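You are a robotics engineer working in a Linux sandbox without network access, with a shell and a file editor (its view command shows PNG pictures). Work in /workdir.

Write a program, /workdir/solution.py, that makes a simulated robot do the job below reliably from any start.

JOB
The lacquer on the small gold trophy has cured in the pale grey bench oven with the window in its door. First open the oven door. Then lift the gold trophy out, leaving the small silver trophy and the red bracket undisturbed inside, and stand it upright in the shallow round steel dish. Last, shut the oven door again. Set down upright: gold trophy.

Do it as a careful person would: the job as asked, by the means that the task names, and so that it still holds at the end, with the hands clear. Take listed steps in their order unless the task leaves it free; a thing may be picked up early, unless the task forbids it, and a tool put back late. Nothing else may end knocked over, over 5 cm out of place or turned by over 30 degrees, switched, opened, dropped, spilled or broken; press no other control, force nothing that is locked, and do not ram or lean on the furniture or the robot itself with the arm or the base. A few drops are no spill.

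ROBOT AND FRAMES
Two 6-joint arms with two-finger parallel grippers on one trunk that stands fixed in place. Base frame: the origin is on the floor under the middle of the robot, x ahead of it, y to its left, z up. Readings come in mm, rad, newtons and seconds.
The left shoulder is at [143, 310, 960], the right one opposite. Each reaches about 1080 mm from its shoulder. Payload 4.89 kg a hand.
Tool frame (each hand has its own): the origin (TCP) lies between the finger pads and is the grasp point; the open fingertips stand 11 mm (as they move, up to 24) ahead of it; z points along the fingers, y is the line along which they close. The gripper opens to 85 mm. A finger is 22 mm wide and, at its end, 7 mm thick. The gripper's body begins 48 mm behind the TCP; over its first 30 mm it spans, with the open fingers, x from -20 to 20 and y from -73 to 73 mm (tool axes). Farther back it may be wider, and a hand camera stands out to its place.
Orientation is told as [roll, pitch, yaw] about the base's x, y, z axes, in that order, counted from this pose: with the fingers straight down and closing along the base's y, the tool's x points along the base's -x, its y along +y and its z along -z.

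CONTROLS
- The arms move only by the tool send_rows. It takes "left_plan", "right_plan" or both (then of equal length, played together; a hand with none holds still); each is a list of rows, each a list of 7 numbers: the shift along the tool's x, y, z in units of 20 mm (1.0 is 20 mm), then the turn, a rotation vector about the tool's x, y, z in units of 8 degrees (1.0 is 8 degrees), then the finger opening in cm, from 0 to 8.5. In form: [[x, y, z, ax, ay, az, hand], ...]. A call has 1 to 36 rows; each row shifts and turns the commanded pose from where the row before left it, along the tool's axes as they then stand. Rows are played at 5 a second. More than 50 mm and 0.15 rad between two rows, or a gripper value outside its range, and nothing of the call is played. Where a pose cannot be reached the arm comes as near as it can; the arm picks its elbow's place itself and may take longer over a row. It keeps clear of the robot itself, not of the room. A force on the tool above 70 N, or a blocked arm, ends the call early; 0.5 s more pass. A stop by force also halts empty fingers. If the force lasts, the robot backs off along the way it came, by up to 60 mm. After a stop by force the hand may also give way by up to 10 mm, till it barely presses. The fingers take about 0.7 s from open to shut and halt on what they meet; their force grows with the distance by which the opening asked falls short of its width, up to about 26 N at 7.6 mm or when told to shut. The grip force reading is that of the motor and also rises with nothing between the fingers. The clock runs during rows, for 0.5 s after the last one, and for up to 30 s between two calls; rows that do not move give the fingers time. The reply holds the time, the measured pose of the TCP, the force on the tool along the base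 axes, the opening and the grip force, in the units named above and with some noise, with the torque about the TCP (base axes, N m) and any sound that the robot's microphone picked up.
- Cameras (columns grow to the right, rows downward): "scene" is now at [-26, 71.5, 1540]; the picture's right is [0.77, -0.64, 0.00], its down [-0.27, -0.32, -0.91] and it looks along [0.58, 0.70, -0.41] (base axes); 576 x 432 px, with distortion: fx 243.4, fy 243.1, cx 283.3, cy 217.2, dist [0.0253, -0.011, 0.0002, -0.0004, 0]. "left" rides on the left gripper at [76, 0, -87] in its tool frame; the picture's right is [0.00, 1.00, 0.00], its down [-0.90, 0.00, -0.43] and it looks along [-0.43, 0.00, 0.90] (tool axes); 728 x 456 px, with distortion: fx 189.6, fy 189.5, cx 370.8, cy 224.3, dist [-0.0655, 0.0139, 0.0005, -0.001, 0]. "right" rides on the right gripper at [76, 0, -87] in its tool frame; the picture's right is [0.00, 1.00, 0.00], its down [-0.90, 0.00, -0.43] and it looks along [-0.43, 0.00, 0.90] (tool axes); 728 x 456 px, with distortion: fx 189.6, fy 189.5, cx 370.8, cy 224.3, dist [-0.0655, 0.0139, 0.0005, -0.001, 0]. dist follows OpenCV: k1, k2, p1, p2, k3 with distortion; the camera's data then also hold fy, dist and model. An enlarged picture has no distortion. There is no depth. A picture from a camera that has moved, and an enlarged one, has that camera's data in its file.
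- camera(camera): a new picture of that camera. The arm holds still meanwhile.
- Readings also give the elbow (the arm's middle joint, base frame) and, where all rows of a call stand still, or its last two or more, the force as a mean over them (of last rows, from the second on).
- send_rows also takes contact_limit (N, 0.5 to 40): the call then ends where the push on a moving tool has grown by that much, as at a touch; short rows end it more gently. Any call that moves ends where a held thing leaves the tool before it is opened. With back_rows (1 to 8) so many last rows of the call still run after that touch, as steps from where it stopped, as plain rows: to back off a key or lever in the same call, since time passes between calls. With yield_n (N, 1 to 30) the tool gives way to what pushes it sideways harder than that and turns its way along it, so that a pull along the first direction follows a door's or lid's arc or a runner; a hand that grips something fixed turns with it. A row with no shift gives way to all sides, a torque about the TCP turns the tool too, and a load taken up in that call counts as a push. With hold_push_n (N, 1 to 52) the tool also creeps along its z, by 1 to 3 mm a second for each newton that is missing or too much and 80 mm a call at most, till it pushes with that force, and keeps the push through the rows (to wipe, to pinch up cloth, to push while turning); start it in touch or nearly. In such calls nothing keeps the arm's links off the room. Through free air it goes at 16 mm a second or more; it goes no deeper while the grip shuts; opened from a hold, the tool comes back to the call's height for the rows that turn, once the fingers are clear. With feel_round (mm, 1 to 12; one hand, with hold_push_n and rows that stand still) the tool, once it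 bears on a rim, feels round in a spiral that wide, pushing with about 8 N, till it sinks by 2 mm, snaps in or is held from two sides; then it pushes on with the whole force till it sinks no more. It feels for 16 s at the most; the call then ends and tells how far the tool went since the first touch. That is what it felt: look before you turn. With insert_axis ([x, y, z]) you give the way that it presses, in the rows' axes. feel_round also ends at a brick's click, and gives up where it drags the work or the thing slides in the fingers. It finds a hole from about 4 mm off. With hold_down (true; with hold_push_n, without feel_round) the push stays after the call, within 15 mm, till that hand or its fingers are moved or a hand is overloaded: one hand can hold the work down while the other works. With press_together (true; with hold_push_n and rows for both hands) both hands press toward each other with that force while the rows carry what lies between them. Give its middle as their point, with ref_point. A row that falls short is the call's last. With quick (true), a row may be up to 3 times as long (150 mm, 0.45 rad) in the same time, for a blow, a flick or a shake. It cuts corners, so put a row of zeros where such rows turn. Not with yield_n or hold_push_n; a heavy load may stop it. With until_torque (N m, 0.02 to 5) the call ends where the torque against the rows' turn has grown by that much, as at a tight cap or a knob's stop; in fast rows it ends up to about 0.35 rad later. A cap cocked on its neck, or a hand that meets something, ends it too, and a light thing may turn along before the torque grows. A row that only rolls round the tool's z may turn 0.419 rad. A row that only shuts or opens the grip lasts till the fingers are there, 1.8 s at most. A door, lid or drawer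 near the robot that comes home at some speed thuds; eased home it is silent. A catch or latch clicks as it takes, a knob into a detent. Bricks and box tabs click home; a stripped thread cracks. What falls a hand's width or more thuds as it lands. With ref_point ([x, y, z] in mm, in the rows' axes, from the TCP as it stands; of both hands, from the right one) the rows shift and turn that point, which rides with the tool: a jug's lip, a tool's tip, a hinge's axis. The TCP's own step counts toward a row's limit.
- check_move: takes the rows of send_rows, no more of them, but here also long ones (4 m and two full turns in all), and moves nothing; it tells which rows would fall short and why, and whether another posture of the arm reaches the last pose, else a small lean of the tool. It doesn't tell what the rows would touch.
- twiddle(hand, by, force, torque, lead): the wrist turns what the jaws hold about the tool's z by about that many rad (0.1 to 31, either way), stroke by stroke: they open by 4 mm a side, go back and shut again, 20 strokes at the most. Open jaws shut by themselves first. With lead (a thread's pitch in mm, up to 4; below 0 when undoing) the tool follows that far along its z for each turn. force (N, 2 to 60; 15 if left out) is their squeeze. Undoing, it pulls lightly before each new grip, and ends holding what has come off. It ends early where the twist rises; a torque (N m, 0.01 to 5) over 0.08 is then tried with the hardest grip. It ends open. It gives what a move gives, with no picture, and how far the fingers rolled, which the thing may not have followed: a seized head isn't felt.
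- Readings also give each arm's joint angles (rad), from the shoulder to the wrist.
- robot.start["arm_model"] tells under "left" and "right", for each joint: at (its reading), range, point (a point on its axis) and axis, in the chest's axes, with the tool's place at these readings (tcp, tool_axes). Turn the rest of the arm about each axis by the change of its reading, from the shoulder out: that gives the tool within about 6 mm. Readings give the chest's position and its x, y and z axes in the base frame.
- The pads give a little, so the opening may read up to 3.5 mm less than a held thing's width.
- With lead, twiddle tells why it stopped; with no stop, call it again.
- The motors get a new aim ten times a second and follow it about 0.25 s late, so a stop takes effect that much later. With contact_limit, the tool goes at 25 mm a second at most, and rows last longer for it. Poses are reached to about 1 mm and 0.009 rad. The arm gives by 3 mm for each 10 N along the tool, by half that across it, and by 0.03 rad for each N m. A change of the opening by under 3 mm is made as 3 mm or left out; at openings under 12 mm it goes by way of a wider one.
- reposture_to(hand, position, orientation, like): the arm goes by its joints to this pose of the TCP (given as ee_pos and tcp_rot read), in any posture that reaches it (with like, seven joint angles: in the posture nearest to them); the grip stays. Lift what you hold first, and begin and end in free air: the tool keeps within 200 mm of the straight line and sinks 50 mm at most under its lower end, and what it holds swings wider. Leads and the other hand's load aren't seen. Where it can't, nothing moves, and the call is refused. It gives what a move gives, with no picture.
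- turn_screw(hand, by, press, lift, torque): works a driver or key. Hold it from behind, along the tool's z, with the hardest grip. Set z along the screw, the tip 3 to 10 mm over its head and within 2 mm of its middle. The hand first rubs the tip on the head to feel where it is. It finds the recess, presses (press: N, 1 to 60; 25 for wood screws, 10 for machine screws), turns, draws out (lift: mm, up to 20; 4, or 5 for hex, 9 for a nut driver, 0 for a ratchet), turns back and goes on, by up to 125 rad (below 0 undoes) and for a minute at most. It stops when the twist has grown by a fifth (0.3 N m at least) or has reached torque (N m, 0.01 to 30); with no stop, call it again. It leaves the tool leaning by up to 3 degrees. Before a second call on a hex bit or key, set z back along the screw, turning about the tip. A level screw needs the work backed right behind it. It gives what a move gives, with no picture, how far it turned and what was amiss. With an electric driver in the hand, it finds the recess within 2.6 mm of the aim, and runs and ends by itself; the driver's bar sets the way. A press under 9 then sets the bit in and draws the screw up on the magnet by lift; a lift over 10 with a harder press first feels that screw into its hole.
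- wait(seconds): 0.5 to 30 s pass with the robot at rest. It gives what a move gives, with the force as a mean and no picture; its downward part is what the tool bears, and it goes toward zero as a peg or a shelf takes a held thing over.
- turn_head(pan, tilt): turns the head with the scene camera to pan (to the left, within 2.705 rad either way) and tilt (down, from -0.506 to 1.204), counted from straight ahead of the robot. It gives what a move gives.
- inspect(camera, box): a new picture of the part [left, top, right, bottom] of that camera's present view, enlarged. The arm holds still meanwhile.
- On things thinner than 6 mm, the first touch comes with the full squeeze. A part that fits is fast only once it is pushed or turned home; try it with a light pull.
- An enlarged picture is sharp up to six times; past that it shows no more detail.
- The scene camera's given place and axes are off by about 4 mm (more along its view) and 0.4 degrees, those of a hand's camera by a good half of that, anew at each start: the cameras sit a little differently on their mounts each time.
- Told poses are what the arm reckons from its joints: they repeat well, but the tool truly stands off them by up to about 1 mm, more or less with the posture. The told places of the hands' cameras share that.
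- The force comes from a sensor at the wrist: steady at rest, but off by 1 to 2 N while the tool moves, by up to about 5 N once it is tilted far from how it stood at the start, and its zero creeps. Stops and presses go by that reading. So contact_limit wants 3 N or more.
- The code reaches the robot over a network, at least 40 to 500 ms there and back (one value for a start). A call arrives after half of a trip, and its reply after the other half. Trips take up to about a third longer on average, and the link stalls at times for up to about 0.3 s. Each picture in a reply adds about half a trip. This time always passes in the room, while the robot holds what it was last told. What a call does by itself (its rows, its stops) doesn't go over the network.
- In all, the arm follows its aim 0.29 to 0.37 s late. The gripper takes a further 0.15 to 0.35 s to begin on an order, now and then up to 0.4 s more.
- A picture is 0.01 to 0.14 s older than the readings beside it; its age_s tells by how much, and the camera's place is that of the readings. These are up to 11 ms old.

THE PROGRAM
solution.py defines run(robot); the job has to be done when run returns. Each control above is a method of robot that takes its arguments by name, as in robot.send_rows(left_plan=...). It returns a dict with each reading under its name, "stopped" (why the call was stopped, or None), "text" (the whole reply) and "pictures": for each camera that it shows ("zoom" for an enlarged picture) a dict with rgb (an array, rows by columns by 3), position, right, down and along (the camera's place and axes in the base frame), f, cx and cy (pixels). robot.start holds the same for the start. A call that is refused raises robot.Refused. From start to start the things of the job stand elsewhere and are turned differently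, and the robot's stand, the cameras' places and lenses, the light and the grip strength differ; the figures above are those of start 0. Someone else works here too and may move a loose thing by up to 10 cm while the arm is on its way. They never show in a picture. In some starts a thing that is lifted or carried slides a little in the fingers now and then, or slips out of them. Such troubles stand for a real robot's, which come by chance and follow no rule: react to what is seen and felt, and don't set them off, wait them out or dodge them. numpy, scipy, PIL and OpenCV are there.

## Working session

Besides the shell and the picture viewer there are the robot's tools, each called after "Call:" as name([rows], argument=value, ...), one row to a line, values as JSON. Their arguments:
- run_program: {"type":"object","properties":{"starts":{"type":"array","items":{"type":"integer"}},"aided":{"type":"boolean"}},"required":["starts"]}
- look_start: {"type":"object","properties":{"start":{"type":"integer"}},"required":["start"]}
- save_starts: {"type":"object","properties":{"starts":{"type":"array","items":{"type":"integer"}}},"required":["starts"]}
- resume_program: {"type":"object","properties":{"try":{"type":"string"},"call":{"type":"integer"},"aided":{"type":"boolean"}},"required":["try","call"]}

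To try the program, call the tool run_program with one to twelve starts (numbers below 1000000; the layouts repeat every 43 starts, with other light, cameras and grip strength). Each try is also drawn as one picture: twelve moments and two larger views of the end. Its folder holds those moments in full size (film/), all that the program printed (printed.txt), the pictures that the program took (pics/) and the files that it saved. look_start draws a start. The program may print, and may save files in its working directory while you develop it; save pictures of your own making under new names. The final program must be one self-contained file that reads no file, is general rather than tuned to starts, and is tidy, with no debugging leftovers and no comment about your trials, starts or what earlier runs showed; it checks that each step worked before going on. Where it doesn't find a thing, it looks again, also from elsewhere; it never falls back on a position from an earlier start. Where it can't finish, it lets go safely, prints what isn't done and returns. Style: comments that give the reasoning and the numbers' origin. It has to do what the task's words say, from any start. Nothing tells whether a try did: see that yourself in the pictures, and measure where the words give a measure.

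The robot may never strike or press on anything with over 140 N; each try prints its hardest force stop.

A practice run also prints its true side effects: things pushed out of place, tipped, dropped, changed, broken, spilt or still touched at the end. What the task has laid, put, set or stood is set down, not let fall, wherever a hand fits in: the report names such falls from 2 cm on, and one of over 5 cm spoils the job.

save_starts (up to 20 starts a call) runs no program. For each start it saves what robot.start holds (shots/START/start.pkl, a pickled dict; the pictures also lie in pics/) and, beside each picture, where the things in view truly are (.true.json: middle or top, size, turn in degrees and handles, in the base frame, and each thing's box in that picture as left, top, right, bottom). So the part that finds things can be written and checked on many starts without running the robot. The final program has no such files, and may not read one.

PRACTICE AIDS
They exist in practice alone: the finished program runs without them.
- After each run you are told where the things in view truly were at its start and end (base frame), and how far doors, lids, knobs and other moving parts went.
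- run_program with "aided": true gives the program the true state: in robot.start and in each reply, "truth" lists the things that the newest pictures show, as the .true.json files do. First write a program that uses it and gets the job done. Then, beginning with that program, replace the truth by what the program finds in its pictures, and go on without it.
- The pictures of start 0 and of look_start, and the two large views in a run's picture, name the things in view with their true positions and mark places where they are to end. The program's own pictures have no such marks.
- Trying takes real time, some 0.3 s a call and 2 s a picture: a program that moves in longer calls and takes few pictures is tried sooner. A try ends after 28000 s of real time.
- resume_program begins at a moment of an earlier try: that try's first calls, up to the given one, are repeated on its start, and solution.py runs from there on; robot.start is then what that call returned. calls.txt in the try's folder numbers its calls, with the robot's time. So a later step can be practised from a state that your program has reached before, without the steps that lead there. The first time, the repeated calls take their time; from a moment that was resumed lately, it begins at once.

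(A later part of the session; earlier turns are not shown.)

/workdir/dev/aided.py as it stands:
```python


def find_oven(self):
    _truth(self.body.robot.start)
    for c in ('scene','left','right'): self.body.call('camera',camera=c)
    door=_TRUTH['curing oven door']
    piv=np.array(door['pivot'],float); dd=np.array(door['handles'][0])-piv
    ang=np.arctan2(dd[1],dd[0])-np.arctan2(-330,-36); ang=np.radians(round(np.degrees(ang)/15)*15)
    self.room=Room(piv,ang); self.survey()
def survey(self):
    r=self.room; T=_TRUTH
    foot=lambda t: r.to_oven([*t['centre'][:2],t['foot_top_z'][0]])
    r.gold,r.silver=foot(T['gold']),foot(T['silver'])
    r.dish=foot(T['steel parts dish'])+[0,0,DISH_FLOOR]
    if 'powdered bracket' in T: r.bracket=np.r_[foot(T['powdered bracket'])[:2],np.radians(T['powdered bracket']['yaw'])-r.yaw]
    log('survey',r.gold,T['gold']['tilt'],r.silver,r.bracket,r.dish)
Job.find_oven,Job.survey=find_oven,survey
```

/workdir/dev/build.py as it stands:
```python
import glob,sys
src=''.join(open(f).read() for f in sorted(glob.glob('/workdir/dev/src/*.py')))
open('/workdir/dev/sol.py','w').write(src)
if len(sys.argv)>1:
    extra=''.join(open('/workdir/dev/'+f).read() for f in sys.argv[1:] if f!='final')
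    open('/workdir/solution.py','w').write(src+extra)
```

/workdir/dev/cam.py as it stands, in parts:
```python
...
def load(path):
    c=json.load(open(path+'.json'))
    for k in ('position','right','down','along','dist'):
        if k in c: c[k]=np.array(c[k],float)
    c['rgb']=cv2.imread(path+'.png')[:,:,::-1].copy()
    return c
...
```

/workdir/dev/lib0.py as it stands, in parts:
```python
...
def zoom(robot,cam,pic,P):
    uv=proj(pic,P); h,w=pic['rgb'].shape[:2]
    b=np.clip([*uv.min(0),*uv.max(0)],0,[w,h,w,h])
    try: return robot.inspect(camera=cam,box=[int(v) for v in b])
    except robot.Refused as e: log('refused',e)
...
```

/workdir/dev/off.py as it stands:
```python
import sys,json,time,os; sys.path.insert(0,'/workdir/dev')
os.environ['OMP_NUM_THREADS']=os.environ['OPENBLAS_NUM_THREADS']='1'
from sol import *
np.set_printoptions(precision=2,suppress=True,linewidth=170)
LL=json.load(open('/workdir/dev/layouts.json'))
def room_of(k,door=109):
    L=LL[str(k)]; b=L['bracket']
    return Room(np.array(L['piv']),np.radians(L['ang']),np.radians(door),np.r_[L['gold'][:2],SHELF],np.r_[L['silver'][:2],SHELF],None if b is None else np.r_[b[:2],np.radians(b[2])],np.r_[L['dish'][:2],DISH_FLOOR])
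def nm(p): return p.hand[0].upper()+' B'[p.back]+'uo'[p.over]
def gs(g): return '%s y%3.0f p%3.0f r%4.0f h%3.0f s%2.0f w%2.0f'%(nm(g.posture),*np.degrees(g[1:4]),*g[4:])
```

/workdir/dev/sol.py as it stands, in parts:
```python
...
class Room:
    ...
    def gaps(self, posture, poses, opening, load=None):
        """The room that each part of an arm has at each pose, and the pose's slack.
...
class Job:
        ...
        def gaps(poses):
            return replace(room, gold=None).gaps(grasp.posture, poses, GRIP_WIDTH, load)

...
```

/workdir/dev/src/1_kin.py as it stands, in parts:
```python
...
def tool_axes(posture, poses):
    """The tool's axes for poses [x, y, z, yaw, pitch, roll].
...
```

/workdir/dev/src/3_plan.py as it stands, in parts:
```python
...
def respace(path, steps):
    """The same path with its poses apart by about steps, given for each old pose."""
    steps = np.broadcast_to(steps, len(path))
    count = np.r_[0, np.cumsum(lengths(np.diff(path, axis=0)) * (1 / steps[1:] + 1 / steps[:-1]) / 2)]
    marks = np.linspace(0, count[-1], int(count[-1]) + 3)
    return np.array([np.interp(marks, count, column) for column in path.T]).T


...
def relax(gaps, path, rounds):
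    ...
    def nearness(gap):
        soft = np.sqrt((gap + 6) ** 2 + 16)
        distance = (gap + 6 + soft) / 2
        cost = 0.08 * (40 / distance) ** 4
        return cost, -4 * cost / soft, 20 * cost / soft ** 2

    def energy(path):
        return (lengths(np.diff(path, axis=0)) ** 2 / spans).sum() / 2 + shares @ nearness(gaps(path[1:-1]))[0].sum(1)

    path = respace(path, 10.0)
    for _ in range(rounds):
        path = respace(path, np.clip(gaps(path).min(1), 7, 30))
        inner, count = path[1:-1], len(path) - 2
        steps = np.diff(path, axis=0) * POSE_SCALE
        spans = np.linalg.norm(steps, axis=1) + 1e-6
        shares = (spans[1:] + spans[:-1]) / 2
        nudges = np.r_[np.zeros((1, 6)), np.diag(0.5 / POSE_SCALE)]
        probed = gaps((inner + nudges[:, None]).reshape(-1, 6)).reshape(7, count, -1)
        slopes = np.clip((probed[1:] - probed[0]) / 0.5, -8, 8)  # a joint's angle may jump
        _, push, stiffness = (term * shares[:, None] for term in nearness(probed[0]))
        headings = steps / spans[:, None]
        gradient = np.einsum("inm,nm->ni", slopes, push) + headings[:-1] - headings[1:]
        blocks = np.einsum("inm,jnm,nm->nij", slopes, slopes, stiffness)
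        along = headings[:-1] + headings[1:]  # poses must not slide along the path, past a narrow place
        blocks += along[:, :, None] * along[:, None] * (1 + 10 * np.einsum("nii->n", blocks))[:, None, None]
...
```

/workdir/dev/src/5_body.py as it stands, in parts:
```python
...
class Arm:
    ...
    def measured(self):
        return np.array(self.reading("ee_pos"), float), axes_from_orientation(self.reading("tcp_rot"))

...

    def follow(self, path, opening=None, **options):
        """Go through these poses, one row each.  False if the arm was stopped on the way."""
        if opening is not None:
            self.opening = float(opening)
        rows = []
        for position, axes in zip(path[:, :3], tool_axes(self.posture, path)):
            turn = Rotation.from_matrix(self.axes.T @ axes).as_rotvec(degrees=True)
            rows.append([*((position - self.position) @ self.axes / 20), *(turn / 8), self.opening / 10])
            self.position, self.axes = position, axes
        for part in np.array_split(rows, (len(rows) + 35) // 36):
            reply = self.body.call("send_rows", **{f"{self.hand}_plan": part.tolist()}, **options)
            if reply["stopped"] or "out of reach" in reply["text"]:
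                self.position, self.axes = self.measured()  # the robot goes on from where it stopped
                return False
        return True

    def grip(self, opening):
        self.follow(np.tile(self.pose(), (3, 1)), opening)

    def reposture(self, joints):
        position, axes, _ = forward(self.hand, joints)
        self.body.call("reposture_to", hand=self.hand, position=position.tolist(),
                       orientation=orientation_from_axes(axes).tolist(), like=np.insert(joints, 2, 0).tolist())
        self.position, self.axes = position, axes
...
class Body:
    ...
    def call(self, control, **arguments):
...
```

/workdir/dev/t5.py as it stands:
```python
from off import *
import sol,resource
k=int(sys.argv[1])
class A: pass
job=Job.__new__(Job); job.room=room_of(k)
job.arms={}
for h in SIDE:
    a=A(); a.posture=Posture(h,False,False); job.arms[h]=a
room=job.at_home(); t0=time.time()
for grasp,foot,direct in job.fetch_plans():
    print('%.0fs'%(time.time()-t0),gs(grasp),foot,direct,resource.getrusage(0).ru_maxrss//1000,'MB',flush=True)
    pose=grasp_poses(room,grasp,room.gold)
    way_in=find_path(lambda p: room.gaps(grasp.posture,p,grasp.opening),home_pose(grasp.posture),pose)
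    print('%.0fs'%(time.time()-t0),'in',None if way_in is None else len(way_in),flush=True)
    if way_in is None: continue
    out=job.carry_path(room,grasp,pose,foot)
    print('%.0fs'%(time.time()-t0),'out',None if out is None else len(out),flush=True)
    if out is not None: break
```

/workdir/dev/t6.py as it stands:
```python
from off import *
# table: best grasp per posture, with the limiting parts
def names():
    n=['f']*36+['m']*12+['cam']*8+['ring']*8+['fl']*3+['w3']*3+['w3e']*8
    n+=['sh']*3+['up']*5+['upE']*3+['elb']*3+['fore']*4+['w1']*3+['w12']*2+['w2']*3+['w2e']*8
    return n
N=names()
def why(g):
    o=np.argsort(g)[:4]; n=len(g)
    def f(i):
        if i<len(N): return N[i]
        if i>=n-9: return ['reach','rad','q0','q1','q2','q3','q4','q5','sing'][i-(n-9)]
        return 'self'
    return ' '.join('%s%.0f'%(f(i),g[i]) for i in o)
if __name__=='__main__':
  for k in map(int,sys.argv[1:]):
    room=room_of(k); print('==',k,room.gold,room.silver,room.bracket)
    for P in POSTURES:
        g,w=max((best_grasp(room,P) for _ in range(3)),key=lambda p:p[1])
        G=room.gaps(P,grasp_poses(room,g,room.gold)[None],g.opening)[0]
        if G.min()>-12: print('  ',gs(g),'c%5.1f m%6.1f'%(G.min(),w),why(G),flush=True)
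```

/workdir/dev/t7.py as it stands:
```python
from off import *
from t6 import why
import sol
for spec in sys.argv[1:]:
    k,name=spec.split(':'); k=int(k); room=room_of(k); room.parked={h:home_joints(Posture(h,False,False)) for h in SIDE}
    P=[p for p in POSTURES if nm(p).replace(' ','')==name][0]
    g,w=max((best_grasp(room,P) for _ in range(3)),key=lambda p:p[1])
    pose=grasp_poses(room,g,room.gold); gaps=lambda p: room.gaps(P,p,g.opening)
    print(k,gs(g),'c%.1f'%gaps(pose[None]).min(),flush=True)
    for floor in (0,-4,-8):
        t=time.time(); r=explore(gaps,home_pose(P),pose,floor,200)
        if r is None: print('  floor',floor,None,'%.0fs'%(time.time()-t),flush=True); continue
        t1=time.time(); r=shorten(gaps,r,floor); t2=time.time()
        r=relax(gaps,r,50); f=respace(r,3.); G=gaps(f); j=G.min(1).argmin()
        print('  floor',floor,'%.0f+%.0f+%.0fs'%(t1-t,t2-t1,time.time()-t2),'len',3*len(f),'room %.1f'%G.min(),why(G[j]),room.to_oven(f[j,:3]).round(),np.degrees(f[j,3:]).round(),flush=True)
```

```bash
cd /workdir && python3 - <<'E'
p='dev/src/3_plan.py'
s=open(p).read()
s=s.replace('''        soft = np.sqrt((gap + 6) ** 2 + 16)
        distance = (gap + 6 + soft) / 2
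        cost = 0.08 * (40 / distance) ** 4
        return cost, -4 * cost / soft, 20 * cost / soft ** 2
''','''        """The cost of a gap with its slope and bend; inside a thing it goes on as a parabola."""
        distance, depth = np.maximum(gap, 0) + 6, np.maximum(-gap, 0)
        cost = 0.08 * (40 / distance) ** 4
        slope, bend = -4 * cost / distance, 20 * cost / distance ** 2
        return cost - slope * depth + bend * depth ** 2 / 2, slope - bend * depth, bend
''')
s=s.replace('''    path = respace(path, 10.0)
    for _ in range(rounds):
        path = respace(path, np.clip(gaps(path).min(1), 7, 30))
        inner, count = path[1:-1], len(path) - 2
''','''    path = respace(path, 10.0)
    most = 2 * len(path) + 20
    for _ in range(rounds):
        path = respace(path, np.clip(gaps(path).min(1), 7, 30))
        inner, count = path[1:-1], len(path) - 2
        if count > most:  # it is caught in something and only gets longer
            break
''')
open(p,'w').write(s)
E
python3 dev/build.py; cd dev; (ulimit -v 1400000; python3 t7.py 4:RBu 4:Ru 4:Lu 6:Lu 6:Lo 10:RBu  > /tmp/a.txt 2>&1 &  python3 t7.py 24:RBu 19:RBo 19:RBu 25:Ru 25:Ro 28:Ro 28:Ru 8:Ru 8:Ro > /tmp/b.txt 2>&1; wait); cat /tmp/a.txt /tmp/b.txt
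```

```text
4 RBu y 47 p 12 r   1 h105 s 8 w79 c6.3
  floor 0 None 5s
  floor -4 None 5s
  floor -8 2+0+0s len 2277 room -1.9 q1-2 fl1 f1 f1 [127. -77. 197.] [ 26.  27. -22.]
4 R u y  5 p 21 r  12 h 97 s19 w61 c2.7
  floor 0 0+0+2s len 2031 room 2.7 f3 cam3 reach3 f3 [162. -95. 199.] [ 5. 21. 12.]
  floor -4 0+0+2s len 2190 room 2.7 f3 cam3 reach3 f3 [162. -95. 199.] [ 5. 21. 12.]
  floor -8 0+0+2s len 2061 room 2.7 f3 cam3 reach3 f3 [162. -95. 199.] [ 5. 21. 12.]
4 L u y 34 p 16 r   2 h101 s22 w75 c1.2
  floor 0 0+0+2s len 2232 room 1.2 elb1 w11 cam2 ring2 [ 163. -105.  203.] [34. 16.  2.]
  floor -4 0+0+2s len 2079 room 1.2 elb1 w11 cam2 ring2 [ 163. -105.  203.] [34. 16.  2.]
  floor -8 0+0+2s len 2094 room 1.2 elb1 w11 cam2 ring2 [ 163. -105.  203.] [34. 16.  2.]
6 L u y 35 p 16 r   0 h 68 s19 w60 c5.5
  floor 0 0+0+1s len 777 room 5.5 w15 w16 reach6 f6 [169. -92. 169.] [35. 16.  0.]
  floor -4 0+0+1s len 819 room 5.5 w15 w16 reach6 f6 [169. -92. 169.] [35. 16.  0.]
  floor -8 0+0+1s len 816 room 5.5 w15 w16 reach6 f6 [169. -92. 169.] [35. 16.  0.]
6 L o y 34 p-17 r  -1 h104 s21 w51 c1.5
  floor 0 0+0+1s len 834 room 1.5 w12 reach2 f2 w32 [167. -92. 193.] [ 34. -17.  -1.]
  floor -4 0+0+1s len 855 room 1.5 w12 reach2 f2 w32 [167. -92. 193.] [ 34. -17.  -1.]
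  floor -8 0+0+1s len 855 room 1.5 w12 reach2 f2 w32 [167. -92. 193.] [ 34. -17.  -1.]
10 RBu y-45 p 10 r  -2 h110 s11 w69 c2.0
  floor 0 1+0+2s len 1275 room 2.0 f2 m2 ring2 cam2 [ 223. -288.  208.] [-45.  10.  -2.]
  floor -4 1+0+2s len 1362 room 2.0 f2 m2 ring2 cam2 [ 223. -288.  208.] [-45.  10.  -2.]
  floor -8 0+0+2s len 1530 room -15.2 q5-15 q126 self32 f36 [ -66. -375.  238.] [-71.  -0.   0.]
24 RBu y -8 p 21 r   1 h 65 s 9 w67 c12.1
  floor 0 1+0+1s len 1182 room 11.9 f12 f12 f13 f13 [ 215. -213.  163.] [-9. 22.  2.]
  floor -4 1+0+1s len 1164 room 11.9 f12 f12 f13 f13 [ 214. -213.  165.] [-9. 21.  2.]
  floor -8 0+0+1s len 1155 room 11.4 f11 f12 f13 f14 [ 211. -213.  167.] [-11.  21.  -3.]
19 RBo y -4 p -6 r  -0 h 79 s-4 w69 c12.4
  floor 0 1+0+2s len 1524 room 9.9 f10 f10 f11 f11 [ 227. -252.  190.] [-5. -9. -9.]
  floor -4 1+0+2s len 1536 room 10.0 f10 f10 f11 f12 [ 227. -252.  188.] [-5. -9. -8.]
  floor -8 1+0+0s len 2118 room -2.1 f-2 f-0 f-0 f0 [ 192. -254.  219.] [  5. -10.   2.]
19 RBu y-15 p 14 r  -0 h108 s-4 w70 c3.5
  floor 0 4+0+3s len 2052 room 3.5 w34 q14 fl4 ring6 [ 228. -253.  203.] [-15.  14.  -0.]
  floor -4 3+0+0s len 2676 room 2.2 f2 f5 f7 f12 [  79. -155.  154.] [-29.  44.  -4.]
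  floor -8 1+0+1s len 2640 room 3.5 w34 q14 fl4 ring6 [ 228. -253.  203.] [-15.  14.  -0.]
25 R u y-22 p 16 r   0 h 94 s21 w83 c-6.4
  floor 0 2+0+2s len 2277 room -6.4 w1-6 reach-6 m-6 m-4 [ 188. -236.  196.] [-22.  16.   0.]
  floor -4 0+0+2s len 2133 room -6.4 w1-6 reach-6 m-6 m-4 [ 188. -236.  196.] [-22.  16.   0.]
  floor -8 0+0+2s len 2118 room -6.4 w1-6 reach-6 m-6 m-4 [ 188. -236.  196.] [-22.  16.   0.]
25 R o y -5 p-22 r  -2 h 88 s14 w78 c-19.6
  floor 0 None 4s
  floor -4 None 4s
  floor -8 None 3s
28 R o y-16 p-18 r   2 h 96 s19 w64 c-12.5
  floor 0 None 3s
  floor -4 None 3s
  floor -8 None 4s
28 R u y-11 p 14 r  -3 h107 s 9 w57 c4.2
  floor 0 0+0+2s len 2505 room 4.1 f4 w34 f4 m5 [ 219. -122.  208.] [-11.  13.  -2.]
  floor -4 0+0+1s len 2496 room 4.0 f4 w35 f5 f6 [ 216. -122.  213.] [-10.  12.  -1.]
  floor -8 0+0+1s len 2259 room 4.1 f4 f4 w35 f5 [ 218. -121.  208.] [-11.  13.  -5.]
8 R u y 51 p 22 r  -3 h100 s22 w51 c2.7
  floor 0 0+0+1s len 756 room 2.7 f3 f3 f3 f3 [ 63. -69. 204.] [51. 22. -3.]
  floor -4 0+0+1s len 756 room 2.7 f3 f3 f3 f3 [ 63. -69. 204.] [51. 22. -3.]
  floor -8 0+0+1s len 756 room 2.7 f3 f3 f3 f3 [ 63. -69. 204.] [51. 22. -3.]
8 R o y 48 p 20 r 180 h108 s22 w50 c1.7
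  floor 0 0+0+1s len 903 room 1.7 f2 f2 f2 w13 [ 62. -68. 211.] [ 48.  20. 180.]
  floor -4 0+0+1s len 903 room 1.7 f2 f2 f2 w13 [ 62. -68. 211.] [ 48.  20. 180.]
  floor -8 0+0+1s len 903 room 1.7 f2 f2 f2 w13 [ 62. -68. 211.] [ 48.  20. 180.]
```

```bash
cd /workdir && python3 dev/build.py logged.py aided.py && cd dev && (ulimit -v 1400000; timeout 250 python3 t5.py 22 > /tmp/a.txt 2>&1 & timeout 250 python3 t5.py 19 > /tmp/b.txt 2>&1; wait); cat /tmp/a.txt /tmp/b.txt
```

```text
6s RBu y 12 p 16 r  -2 h 87 s 3 w72 [  62. -260.   96.] False 114 MB
15s in 69
17s out 69
7s RBu y-15 p 13 r  -0 h110 s-4 w57 [  62. -260.   96.] False 114 MB
12s in 188
13s out 64
```

Call:
run_program(starts=[19,22], aided=true)

```text
start 19: the program ran to its end; ended at 177 s after 47 calls; force stops 1, the hardest at 77 N; side effects: trophy tipped; trophy is still touched; picture: runs/026_start19/film.png
truly, at the start (base frame, mm): curing oven door middle [815.0, -21.0, 1074.0], turned to 0.0 degrees (shut 0.0, open 110.0); trophy middle [1027.0, -92.0, 1048.0], turned 123.0 degrees; steel parts dish middle [763.0, -591.0, 913.0], turned -64.0 degrees; trophy middle [914.0, -12.0, 1048.0], turned 112.0 degrees; powdered bracket middle [899.0, 84.0, 1018.0], turned 50.0 degrees; curing oven heat dial middle [818.0, -275.0, 1100.0], turned to 0.0 degrees (shut 0.0, open 90.0); curing oven stop button middle [821.0, -300.0, 960.0], slid to -0.0 (shut 0.0, open 5.0); curing oven start button middle [821.0, -250.0, 960.0], slid to -0.0 (shut 0.0, open 5.0)
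truly, at the end (base frame, mm): curing oven door middle [815.0, -21.0, 1074.0], turned to -0.0 degrees (shut 0.0, open 110.0); trophy middle [478.0, -270.0, 1418.0], turned -132.0 degrees; steel parts dish middle [763.0, -591.0, 913.0], turned -64.0 degrees; trophy middle [914.0, -12.0, 1048.0], turned 112.0 degrees; powdered bracket middle [899.0, 84.0, 1018.0], turned 50.0 degrees
truly, parts that move: curing oven door turns from 0 (shut) to 110 (open) degrees: 0 at the start, 0 to 109.1 on the way, -0 at the end; curing oven heat dial turns from 0 (shut) to 90 (open) degrees: 0 at the start, 0 to 0 on the way, 0 at the end; curing oven stop button slides from 0 (shut) to 5 (open) mm: -0 at the start, -0 to -0 on the way, -0 at the end; curing oven start button slides from 0 (shut) to 5 (open) mm: -0 at the start, -0 to -0 on the way, -0 at the end; wing nuts drawer slides from 0 (shut) to 115 (open) mm: 0 at the start, 0 to 0 on the way, 0 at the end; dome nuts drawer slides from 0 (shut) to 115 (open) mm: 0 at the start, 0 to 0 on the way, 0 at the end; spoke nuts drawer slides from 0 (shut) to 115 (open) mm: 0 at the start, 0 to 0 on the way, 0 at the end; axle nuts drawer slides from 0 (shut) to 115 (open) mm: 0 at the start, 0 to 0 on the way, 0 at the end
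NOT DONE: send_rows was refused: row 19 steps farther than a row can; nothing moved

start 22: the program ran to its end; ended at 179 s after 45 calls; force stops 0; side effects: trophy tipped; trophy is still touched; picture: runs/026_start22/film.png
truly, at the start (base frame, mm): curing oven door middle [815.0, -21.0, 1074.0], turned to 0.0 degrees (shut 0.0, open 110.0); trophy middle [1046.0, 4.0, 1048.0], turned 143.0 degrees; steel parts dish middle [740.0, -293.0, 913.0], turned 65.0 degrees; trophy middle [978.0, -128.0, 1048.0], turned 36.0 degrees; powdered bracket middle [949.0, 25.0, 1018.0], turned 160.0 degrees; curing oven heat dial middle [818.0, -275.0, 1100.0], turned to 0.0 degrees (shut 0.0, open 90.0); curing oven start button middle [821.0, -250.0, 960.0], slid to -0.0 (shut 0.0, open 5.0); curing oven stop button middle [821.0, -300.0, 960.0], slid to -0.0 (shut 0.0, open 5.0)
truly, at the end (base frame, mm): curing oven door middle [815.0, -21.0, 1074.0], turned to 0.0 degrees (shut 0.0, open 110.0); trophy middle [466.0, -272.0, 1384.0], turned -127.0 degrees; steel parts dish middle [740.0, -293.0, 913.0], turned 65.0 degrees; trophy middle [978.0, -128.0, 1048.0], turned 36.0 degrees; powdered bracket middle [949.0, 25.0, 1018.0], turned 160.0 degrees
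truly, parts that move: curing oven door turns from 0 (shut) to 110 (open) degrees: 0 at the start, 0 to 108.9 on the way, 0 at the end; curing oven heat dial turns from 0 (shut) to 90 (open) degrees: 0 at the start, 0 to 0 on the way, 0 at the end; curing oven start button slides from 0 (shut) to 5 (open) mm: -0 at the start, -0 to -0 on the way, -0 at the end; curing oven stop button slides from 0 (shut) to 5 (open) mm: -0 at the start, -0 to -0 on the way, -0 at the end; wing nuts drawer slides from 0 (shut) to 115 (open) mm: -0 at the start, -0 to -0 on the way, -0 at the end; axle nuts drawer slides from 0 (shut) to 115 (open) mm: 0 at the start, 0 to 0 on the way, 0 at the end; dome nuts drawer slides from 0 (shut) to 115 (open) mm: 0 at the start, 0 to 0 on the way, 0 at the end; lock nuts drawer slides from 0 (shut) to 115 (open) mm: 0 at the start, 0 to 0 on the way, 0 at the end
NOT DONE: send_rows was refused: row 21 steps farther than a row can; nothing moved
```

```bash
cd /workdir && tail -n +10 runs/026_start19/log.txt | cut -c1-260 | head -42; echo; tail -n +10 runs/026_start22/log.txt | cut -c1-260 | head -36
```

```text
  #11 35s l send n3  [ 502.6  301.6 1081.2] F [-2.7, -2.1, 2.1] w 30.0  
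survey [ 224. -252.   96.] 0 [ 111. -172.   96.] [ 96.  -76.    0.9] [ -40. -751.    4.]
PLAN RBu y-15 p 14 r  -1 h108 s-3 w61 [  62. -260.   96.] False
 path ends [49.7  3.2] [141  64] n231 room 3.2 4.6s
 path ends [3.9 9.1] [160  81] n62 room 3.9 0.4s
 path ends [ 9.7 70.4] [ 11 140] n32 room 8.6 1.1s
  #12 55s l send n31  [ 449.1  273.1 1370. ] F [1.2, -2.8, 0.6] w 30.0  
  #13 56s r repo n0  [ 473.3 -269.8 1704.9] F [1.6, -0.8, 2.0] w 85.2  
  #14 58s r repo n0  [ 400.4 -276.2 1932. ] F [2.0, -2.9, 2.9] w 85.2  
  #15 60s r repo n0  [ 384.3 -596.5 1932.5] F [1.6, -2.5, 1.9] w 85.2  
  #16 62s r repo n0  [ 125.3 -784.  1932.1] F [1.1, -3.8, 1.1] w 85.2  
  #17 64s r repo n0  [-183.5 -697.7 1932.3] F [1.3, -6.9, 1.5] w 85.2  
  #18 66s r repo n0  [ 293.2 -476.5 1978.9] F [1.9, -6.5, 3.9] w 85.2  
  #19 67s r repo n0  [ 623.7 -339.6 1674.9] F [1.8, -2.2, 3.4] w 85.2  
  #20 71s r repo n0  [ 625.1 -338.6 1698. ] F [1.2, -0.5, 1.7] w 85.2  
  #21 73s r send n3  [ 625.  -338.4 1698.2] F [1.2, -0.1, 2.0] w 61.2  
 path ends [49.7  3.2] [141  64] n120 room 3.2 6.7s
  #22 84s r send n22  [ 736.2 -130.2 1157.1] F [0.6, -0.2, 0.1] w 61.2  
  #23 90s r send n22  [ 929.   -90.3 1108.8] F [1.0, 0.8, -0.4] w 61.2  
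  #24 98s r send n36 cl [ 979.1 -112.6 1130.9] F [0.6, 0.0, 0.9] w 61.2  
  #25 105s r send n32  [1035.8 -100.1 1115.8] F [1.3, -0.2, 1.1] w 61.2  
  #26 107s r send n7 cl [1029.9  -92.7 1102.1] F [1.5, -0.4, 1.8] w 61.2  
  #27 109s r send n3  [1029.9  -92.8 1102.1] F [1.5, -0.4, 1.8] w 43.7  
  #28 112s r send n9 cl [1034.4  -97.7 1115.4] F [1.3, -0.1, -1.6] w 43.7  
  #29 115s r send n15  [ 972.9 -119.7 1127.7] F [1.0, -0.3, -2.2] w 43.7  
  #30 119s r send n16 cl [ 937.4 -100.3 1116.1] F [0.8, 0.5, -1.8] w 43.7  
 path ends [15.  49.7] [ 44 141] n29 room 15.0 0.9s
  #31 124s r send n28  [ 791.1 -140.8 1205.7] F [0.6, 1.4, -2.0] w 43.7 STOP stopped in row 10 (right hand): the force on the tool passed its limit at 77 N (the readings are from after th stops so far: 1, the hardest at 77 N
 path ends [ 3.8 49.7] [  2 141] n25 room 3.8 0.7s
  #32 130s r send n24  [ 630.2 -342.9 1696.4] F [1.5, 0.4, -0.8] w 43.7  stops so far: 1, the hardest at 77 N
  #33 132s r repo n0  [ 362.7 -456.4 1971.4] F [2.4, -4.0, 1.2] w 43.7  stops so far: 1, the hardest at 77 N
  #34 135s r repo n0  [ -27.4 -647.3 1956.7] F [1.3, -7.0, 1.0] w 43.7  stops so far: 1, the hardest at 77 N
  #35 137s r repo n0  [-259.9 -743.7 1668.4] F [-0.1, -5.6, -1.5] w 43.7  stops so far: 1, the hardest at 77 N
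  #36 139s r repo n0  [ 114.2 -872.6 1668.5] F [0.1, -3.2, -2.7] w 43.7  stops so far: 1, the hardest at 77 N
  #37 141s r repo n0  [ 447.4 -662.3 1668.2] F [0.8, -0.5, -1.9] w 43.2  stops so far: 1, the hardest at 77 N
  #38 143s r repo n0  [ 489.5 -268.4 1668.7] F [2.3, -1.4, 0.1] w 43.2  stops so far: 1, the hardest at 77 N
  #39 146s r repo n0  [ 448.2 -271.5 1371.9] F [1.5, 0.3, -0.8] w 43.2  stops so far: 1, the hardest at 77 N
  #40 147s l send n3  [ 449.1  272.5 1370. ] F [1.2, -3.0, 0.6] w 30.0  stops so far: 1, the hardest at 77 N
 path ends [70.4  9.7] [140  11] n31 room 8.1 1.3s
  #41 155s l send n30  [ 503.4  300.7 1081.1] F [-2.4, -2.6, 2.3] w 30.0  stops so far: 1, the hardest at 77 N
  #42 157s l send n3  [ 502.9  300.2 1081.3] F [-5.0, -1.8, 2.6] w 9.6  stops so far: 1, the hardest at 77 N
  #43 162s l send n23  [ 546.4  -50.3 1082.5] F [-2.8, -4.5, 1.4] w 9.6  stops so far: 1, the hardest at 77 N

  #11 34s l send n23  [ 502.2  300.2 1082.6] F [3.4, -1.8, 5.2] w 9.6  
  #12 36s l send n3  [ 502.2  300.5 1081.8] F [0.9, 0.0, 1.8] w 30.0  
survey [ 243. -156.   96.] 0 [ 175. -288.   96.] [ 146.  -135.     2.8] [ -63. -453.    4.]
PLAN RBu y 12 p 16 r  -2 h 85 s 3 w74 [  62. -260.   96.] False
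 path ends [49.7 12.7] [141  48] n70 room 8.4 11.5s
 path ends [8.6 9. ] [80 80] n70 room 6.9 2.3s
 path ends [ 9.7 70.4] [ 11 140] n32 room 8.4 1.1s
  #13 64s l send n31  [ 447.9  272.8 1370.7] F [-0.3, 0.1, 1.9] w 30.0  
  #14 66s r repo n0  [ 473.1 -270.  1704.6] F [0.8, 1.5, -0.1] w 85.2  
  #15 68s r repo n0  [ 400.  -275.9 1932.1] F [0.5, 2.5, -1.4] w 85.2  
  #16 70s r repo n0  [ 384.6 -596.1 1932.3] F [-0.5, 3.2, -2.2] w 85.2  
  #17 72s r repo n0  [ 124.8 -783.4 1932.9] F [-1.3, 3.8, -4.2] w 85.2  
  #18 74s r repo n0  [-183.5 -697.7 1932. ] F [-1.1, 4.0, -4.9] w 85.2  
  #19 75s r repo n0  [ 293.4 -476.  1979.7] F [-0.2, 4.9, -4.0] w 85.2  
  #20 77s r repo n0  [ 624.6 -339.6 1674.8] F [1.3, 2.2, -0.5] w 85.2  
  #21 81s r repo n0  [ 624.6 -338.1 1697.9] F [1.0, 0.7, 1.2] w 85.2  
  #22 83s r send n3  [ 624.9 -339.1 1697.5] F [1.0, 0.8, 1.3] w 74.0  
 path ends [49.7 12.7] [141  48] n69 room 8.4 5.6s
  #23 96s r send n34  [ 908.1  -47.5 1056.1] F [0.0, 0.4, 0.4] w 74.0  
  #24 104s r send n34  [1043.3    3.7 1082.2] F [0.9, 0.8, 0.7] w 74.4  
  #25 106s r send n3  [1043.4    3.4 1082.1] F [0.9, 0.5, 0.5] w 42.8  
  #26 108s r send n5 cl [1040.7   -0.9 1096. ] F [1.6, 1.1, -2.1] w 42.8  
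  #27 113s r send n22  [ 994.6  -50.5 1095.6] F [0.6, 0.7, -2.0] w 42.4  
  #28 118s r send n20 cl [ 923.9  -79.9 1095.8] F [-0.2, 1.0, -2.8] w 42.4  
 path ends [15.2 49.7] [144 141] n30 room 15.2 0.9s
  #29 127s r send n29  [ 588.  -459.6 1535.4] F [1.1, 0.8, -2.1] w 41.6  right hand out of reach, approached as far as the arm can: row 29 (row 29: joint 1 at its end (1 is at the shoulder); short by 25.0 mm and 0.052 rad)
 path ends [ 2.1 49.7] [143 141] n11 room 2.1 0.6s
  #30 130s r send n10  [ 624.3 -339.5 1698.7] F [0.5, -0.2, -1.8] w 41.6  
  #31 132s r repo n0  [ 362.6 -455.5 1970.8] F [1.2, 3.1, -4.0] w 41.6  
  #32 135s r repo n0  [ -28.8 -648.1 1956.5] F [-0.4, 5.4, -7.0] w 41.2  
  #33 137s r repo n0  [-261.1 -743.9 1668.3] F [-1.6, 4.1, -6.9] w 41.2  
  #34 139s r repo n0  [ 113.2 -873.1 1669.1] F [-1.9, 2.7, -6.1] w 40.4  
  #35 141s r repo n0  [ 447.4 -661.5 1668.8] F [-0.3, 1.7, -3.9] w 40.4  
  #36 143s r repo n0  [ 490.3 -268.7 1668.8] F [0.6, 1.8, -2.7] w 39.6  
  #37 145s r repo n0  [ 447.3 -271.7 1371.9] F [0.7, 0.5, -1.0] w 39.6  
  #38 146s l send n3  [ 448.1  272.7 1370.5] F [-0.7, -0.2, 1.9] w 30.0  
```

View /workdir/runs/026_start19/film.png

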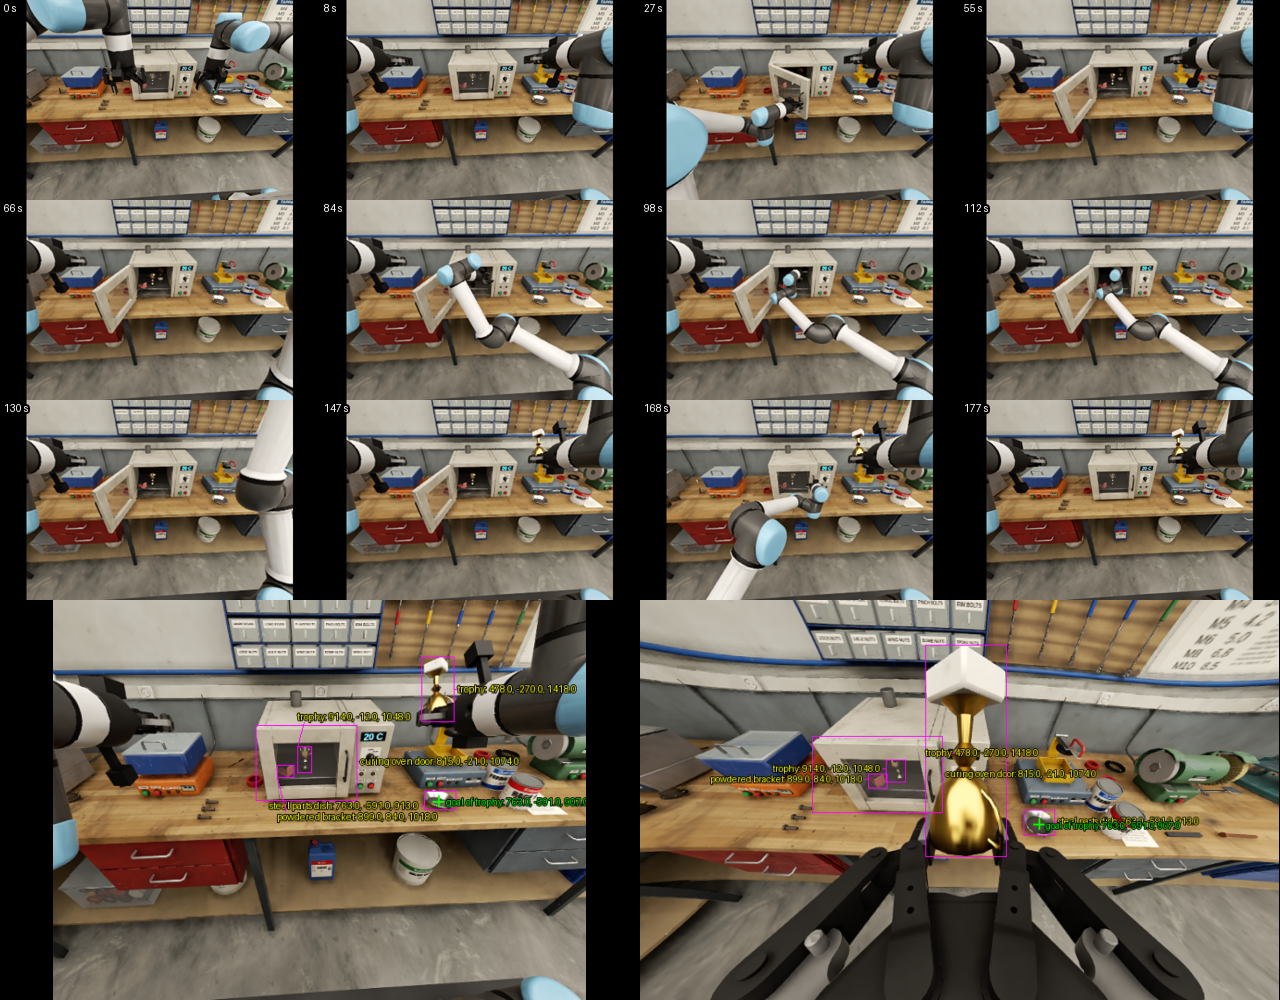

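```bash
cd /workdir && python3 - <<'E'
p='dev/src/5_body.py'
s=open(p).read()
a=s.index('    def follow'); b=s.index('    def grip(')
s=s[:a]+'''    def follow(self, path, opening=None, **options):
        """Go through these poses, a row each where that is allowed.  False if the arm was stopped."""
        if opening is not None:
            self.opening = float(opening)
        rows, position, axes = [], self.position, self.axes
        for goal, goal_axes in zip(path[:, :3], tool_axes(self.posture, path)):
            turn = Rotation.from_matrix(axes.T @ goal_axes).as_rotvec()
            parts = 1 + int(max(np.linalg.norm(goal - position) / 45, np.linalg.norm(turn) / 0.14))
            shift = (goal - position) / parts
            for _ in range(parts):
                row = [*(shift @ axes / 20), *(np.degrees(turn) / parts / 8), self.opening / 10]
                position, axes = position + shift, axes @ Rotation.from_rotvec(turn / parts).as_matrix()
                rows.append((row, position, axes))
        for first in range(0, len(rows), 36):
            part = rows[first:first + 36]
            reply = self.body.call("send_rows", **{f"{self.hand}_plan": [row for row, _, _ in part]}, **options)
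            if reply["stopped"] or "out of reach" in reply["text"]:
                self.position, self.axes = self.measured()  # the robot goes on from where it stopped
                return False
            _, self.position, self.axes = part[-1]
        return True

'''+s[b:]
open(p,'w').write(s)
E
ls runs/005_start1/pics runs/011_start7/pics runs/021_start31/pics | grep png | tr '\n' ' '; cat runs/005_start1/pics/*zoom.json | head -c 900; cat dev/mont.py
```

```text
000_left.png 000_right.png 000_scene.png 006_left.png 007_zoom.png 012_left.png 031_left.png 032_zoom.png 033_zoom.png 036_right.png 037_zoom.png 039_right.png 040_zoom.png 043_right.png 044_zoom.png 046_right.png 047_zoom.png 000_left.png 000_right.png 000_scene.png 021_right.png 022_zoom.png 039_right.png 040_zoom.png 053_right.png 054_zoom.png 059_right.png 060_zoom.png 064_right.png 065_zoom.png 069_right.png 070_zoom.png 000_left.png 000_right.png 000_scene.png 015_right.png 016_zoom.png 021_right.png 022_zoom.png {"position": [580.3, -101.2, 1155.1], "right": [-0.097, -0.9953, -0.0001], "down": [-0.4283, 0.0418, -0.9027], "along": [0.8985, -0.0875, -0.4304], "f": 406.7, "cx": 364.9, "cy": 375.1, "age_s": 0.038}{"position": [6.2, 0.1, 1533.4], "right": [0.0002, -1.0, 0.0001], "down": [-0.4781, -0.0002, -0.8783], "along": [0.8783, 0.0002, -0.4781], "f": 732.0, "cx": 239.9, "cy": 252.6, "age_s": 0.037}{"position": [6.2, 0.1, 1533.4], "right": [0.0002, -1.0, 0.0001], "down": [-0.4781, -0.0002, -0.8783], "along": [0.8783, 0.0002, -0.4781], "f": 552.6, "cx": 467.5, "cy": 189.8, "age_s": 0.015}{"position": [518.1, 11.0, 1175.5], "right": [-0.0059, -1.0, 0.0002], "down": [-0.4335, 0.0024, -0.9011], "along": [0.9011, -0.0054, -0.4336], "f": 305.6, "cx": 372.0, "cy": 392.0, "age_s": 0.021}{"position": [596.9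, 30.2, 1106.4], "right": [0.0015, -1.0, -0.0005], "down": [-0.433, -0.0002, -0.9014], "along": [0.9import sys,cv2,numpy as np
def mont(files,cols,out='dev/v.png',cell=(728,456),label=True):
    ims=[]
    for f in files:
        im=cv2.imread(f) if isinstance(f,str) else f
        s=min(cell[0]/im.shape[1],cell[1]/im.shape[0])
        im=cv2.resize(im,None,fx=s,fy=s,interpolation=cv2.INTER_AREA if s<1 else cv2.INTER_CUBIC)
        o=np.zeros((cell[1],cell[0],3),np.uint8);o[:im.shape[0],:im.shape[1]]=im[:cell[1],:cell[0]]
        if label and isinstance(f,str): cv2.putText(o,f.replace('runs/','').replace('pics/','').replace('.png',''),(3,14),0,0.45,(0,0,255),1)
        ims.append(o)
    while len(ims)%cols: ims.append(np.zeros_like(ims[0]))
    cv2.imwrite(out,np.vstack([np.hstack(ims[i:i+cols]) for i in range(0,len(ims),cols)]))
if __name__=='__main__':
    w=int(sys.argv[2]); mont(sys.argv[3:],int(sys.argv[1]),cell=(w,int(w*456/728)))
```

```bash
cd /workdir && python3 dev/mont.py 2 728 runs/005_start1/pics/0{33,37,40,47}_zoom.png runs/011_start7/pics/022_zoom.png runs/021_start31/pics/016_zoom.png; python3 -c "
import cv2,glob
print({cv2.imread(f).shape for f in glob.glob('runs/*/pics/*zoom.png')})"
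```

```text
{(435, 576, 3), (453, 728, 3)}
```

View /workdir/dev/v.png

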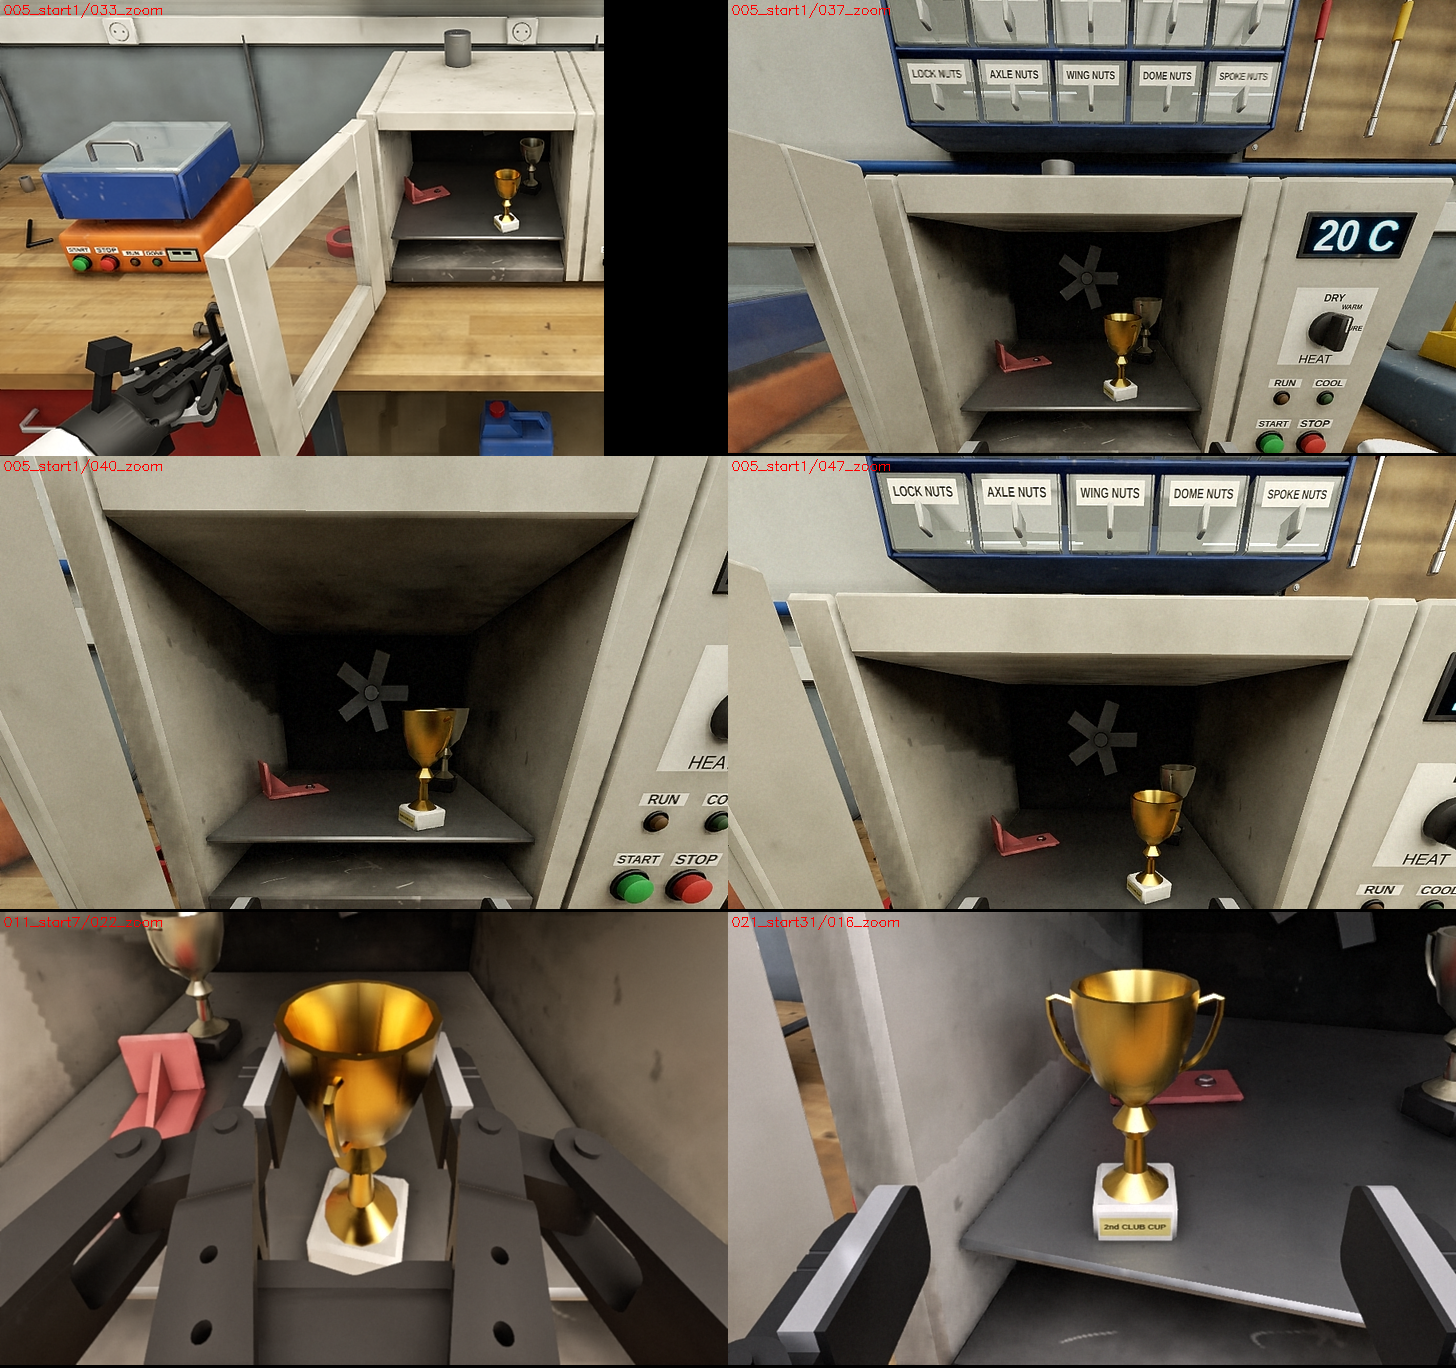

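```bash
cd /workdir && df -h . | tail -1; du -sh runs; python3 - <<'E'
import pickle
s=pickle.load(open('shots/3/start.pkl','rb'))
print(s.keys()); print({k:(v if k!='rgb' else v.shape) for k,v in s['pictures']['left'].items()}); print({k:(v if k!='rgb' else v.shape) for k,v in s['pictures']['scene'].items()})
E
cat shots/3/pics/000_scene.true.json | head -c 1500; grep -h "inspect" dev/*.py | head -5
```

```text
/dev/vda        252G  1.8G   80G   3% /
202M	runs
dict_keys(['stopped', 'text', 'clock', 'left_ee_pos', 'left_tcp_rot', 'left_force', 'left_ft_torque', 'left_gripper_width', 'left_gripper_force', 'left_joint angles', 'left_elbow', 'right_ee_pos', 'right_tcp_rot', 'right_force', 'right_ft_torque', 'right_gripper_width', 'right_gripper_force', 'right_joint angles', 'right_elbow', 'chest position', 'chest axes', 'head pan, tilt', 'pictures', 'arm_model'])
{'position': array([ 363.9,  178.5, 1328.2]), 'right': array([ 5.e-04,  1.e+00, -3.e-04]), 'down': array([ 9.031e-01, -3.000e-04,  4.294e-01]), 'along': array([ 4.294e-01, -5.000e-04, -9.031e-01]), 'f': 189.6, 'cx': 370.8, 'cy': 224.3, 'fy': 189.5, 'dist': array([-0.0655,  0.0139,  0.0005, -0.001 ,  0.    ]), 'model': 'radial', 'age_s': 0.132, 'rgb': (456, 728, 3)}
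{'position': array([   6.8,    3.1, 1536.7]), 'right': array([ 0.0337, -0.9994,  0.    ]), 'down': array([-0.4452, -0.015 , -0.8953]), 'along': array([ 0.8948,  0.0302, -0.4455]), 'f': 237.3, 'cx': 283.3, 'cy': 217.2, 'fy': 237.1, 'dist': array([ 0.0253, -0.011 ,  0.0002, -0.0004,  0.    ]), 'model': 'radial', 'age_s': 0.11, 'rgb': (432, 576, 3)}
{"time_s": 0.0, "things": [{"name": "curing oven door", "centre": [865.0, 79.0, 1074.0], "handles": [[817.0, -70.0, 1080.0]], "moves": "turns", "axis": [0.0, 0.0, -1.0], "pivot": [853.0, 260.0, 900.0], "now": 0.0, "shut_open": [0.0, 110.0], "box": [221, 184, 317, 256]}, {"name": "trophy", "centre": [927.0, 174.0, 1048.0], "size": [43.0, 43.0, 104.0], "yaw": 30.0, "tilt": 0, "foot_top_z": [996.0, 1100.0], "box": [244, 207, 255, 233]}, {"name": "steel parts dish", "centre": [757.0, -392.0, 913.0], "size": [124.0, 121.0, 27.0], "yaw": -16.0, "tilt": 0, "foot_top_z": [900.0, 927.0], "box": [374, 261, 408, 284]}, {"name": "trophy", "centre": [922.0, 95.0, 1048.0], "size": [43.0, 43.0, 104.0], "yaw": -37.0, "tilt": 0, "foot_top_z": [996.0, 1100.0], "box": [262, 207, 273, 234]}, {"name": "powdered bracket", "centre": [1022.0, -15.0, 1018.0], "size": [80.0, 40.0, 45.0], "yaw": -152.0, "tilt": 0, "foot_top_z": [996.0, 1041.0], "box": [286, 209, 300, 225]}, {"name": "curing oven heat dial", "centre": [868.0, -175.0, 1100.0], "handles": [[861.0, -175.0, 1100.0]], "moves": "turns", "axis": [1.0, 0.0, 0.0], "pivot": [880.0, -175.0, 1100.0], "now": 0.0, "shut_open": [0.0, 90.0]}]}    try: return robot.inspect(camera=cam,box=[int(v) for v in b])
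    robot.inspect(camera='scene',box=[200,130,400,280])
    robot.inspect(camera='scene',box=[60,130,260,280])
    robot.inspect(camera='scene',box=[340,130,540,280])
    r=robot.inspect(camera='right',box=[200,0,540,220])
```

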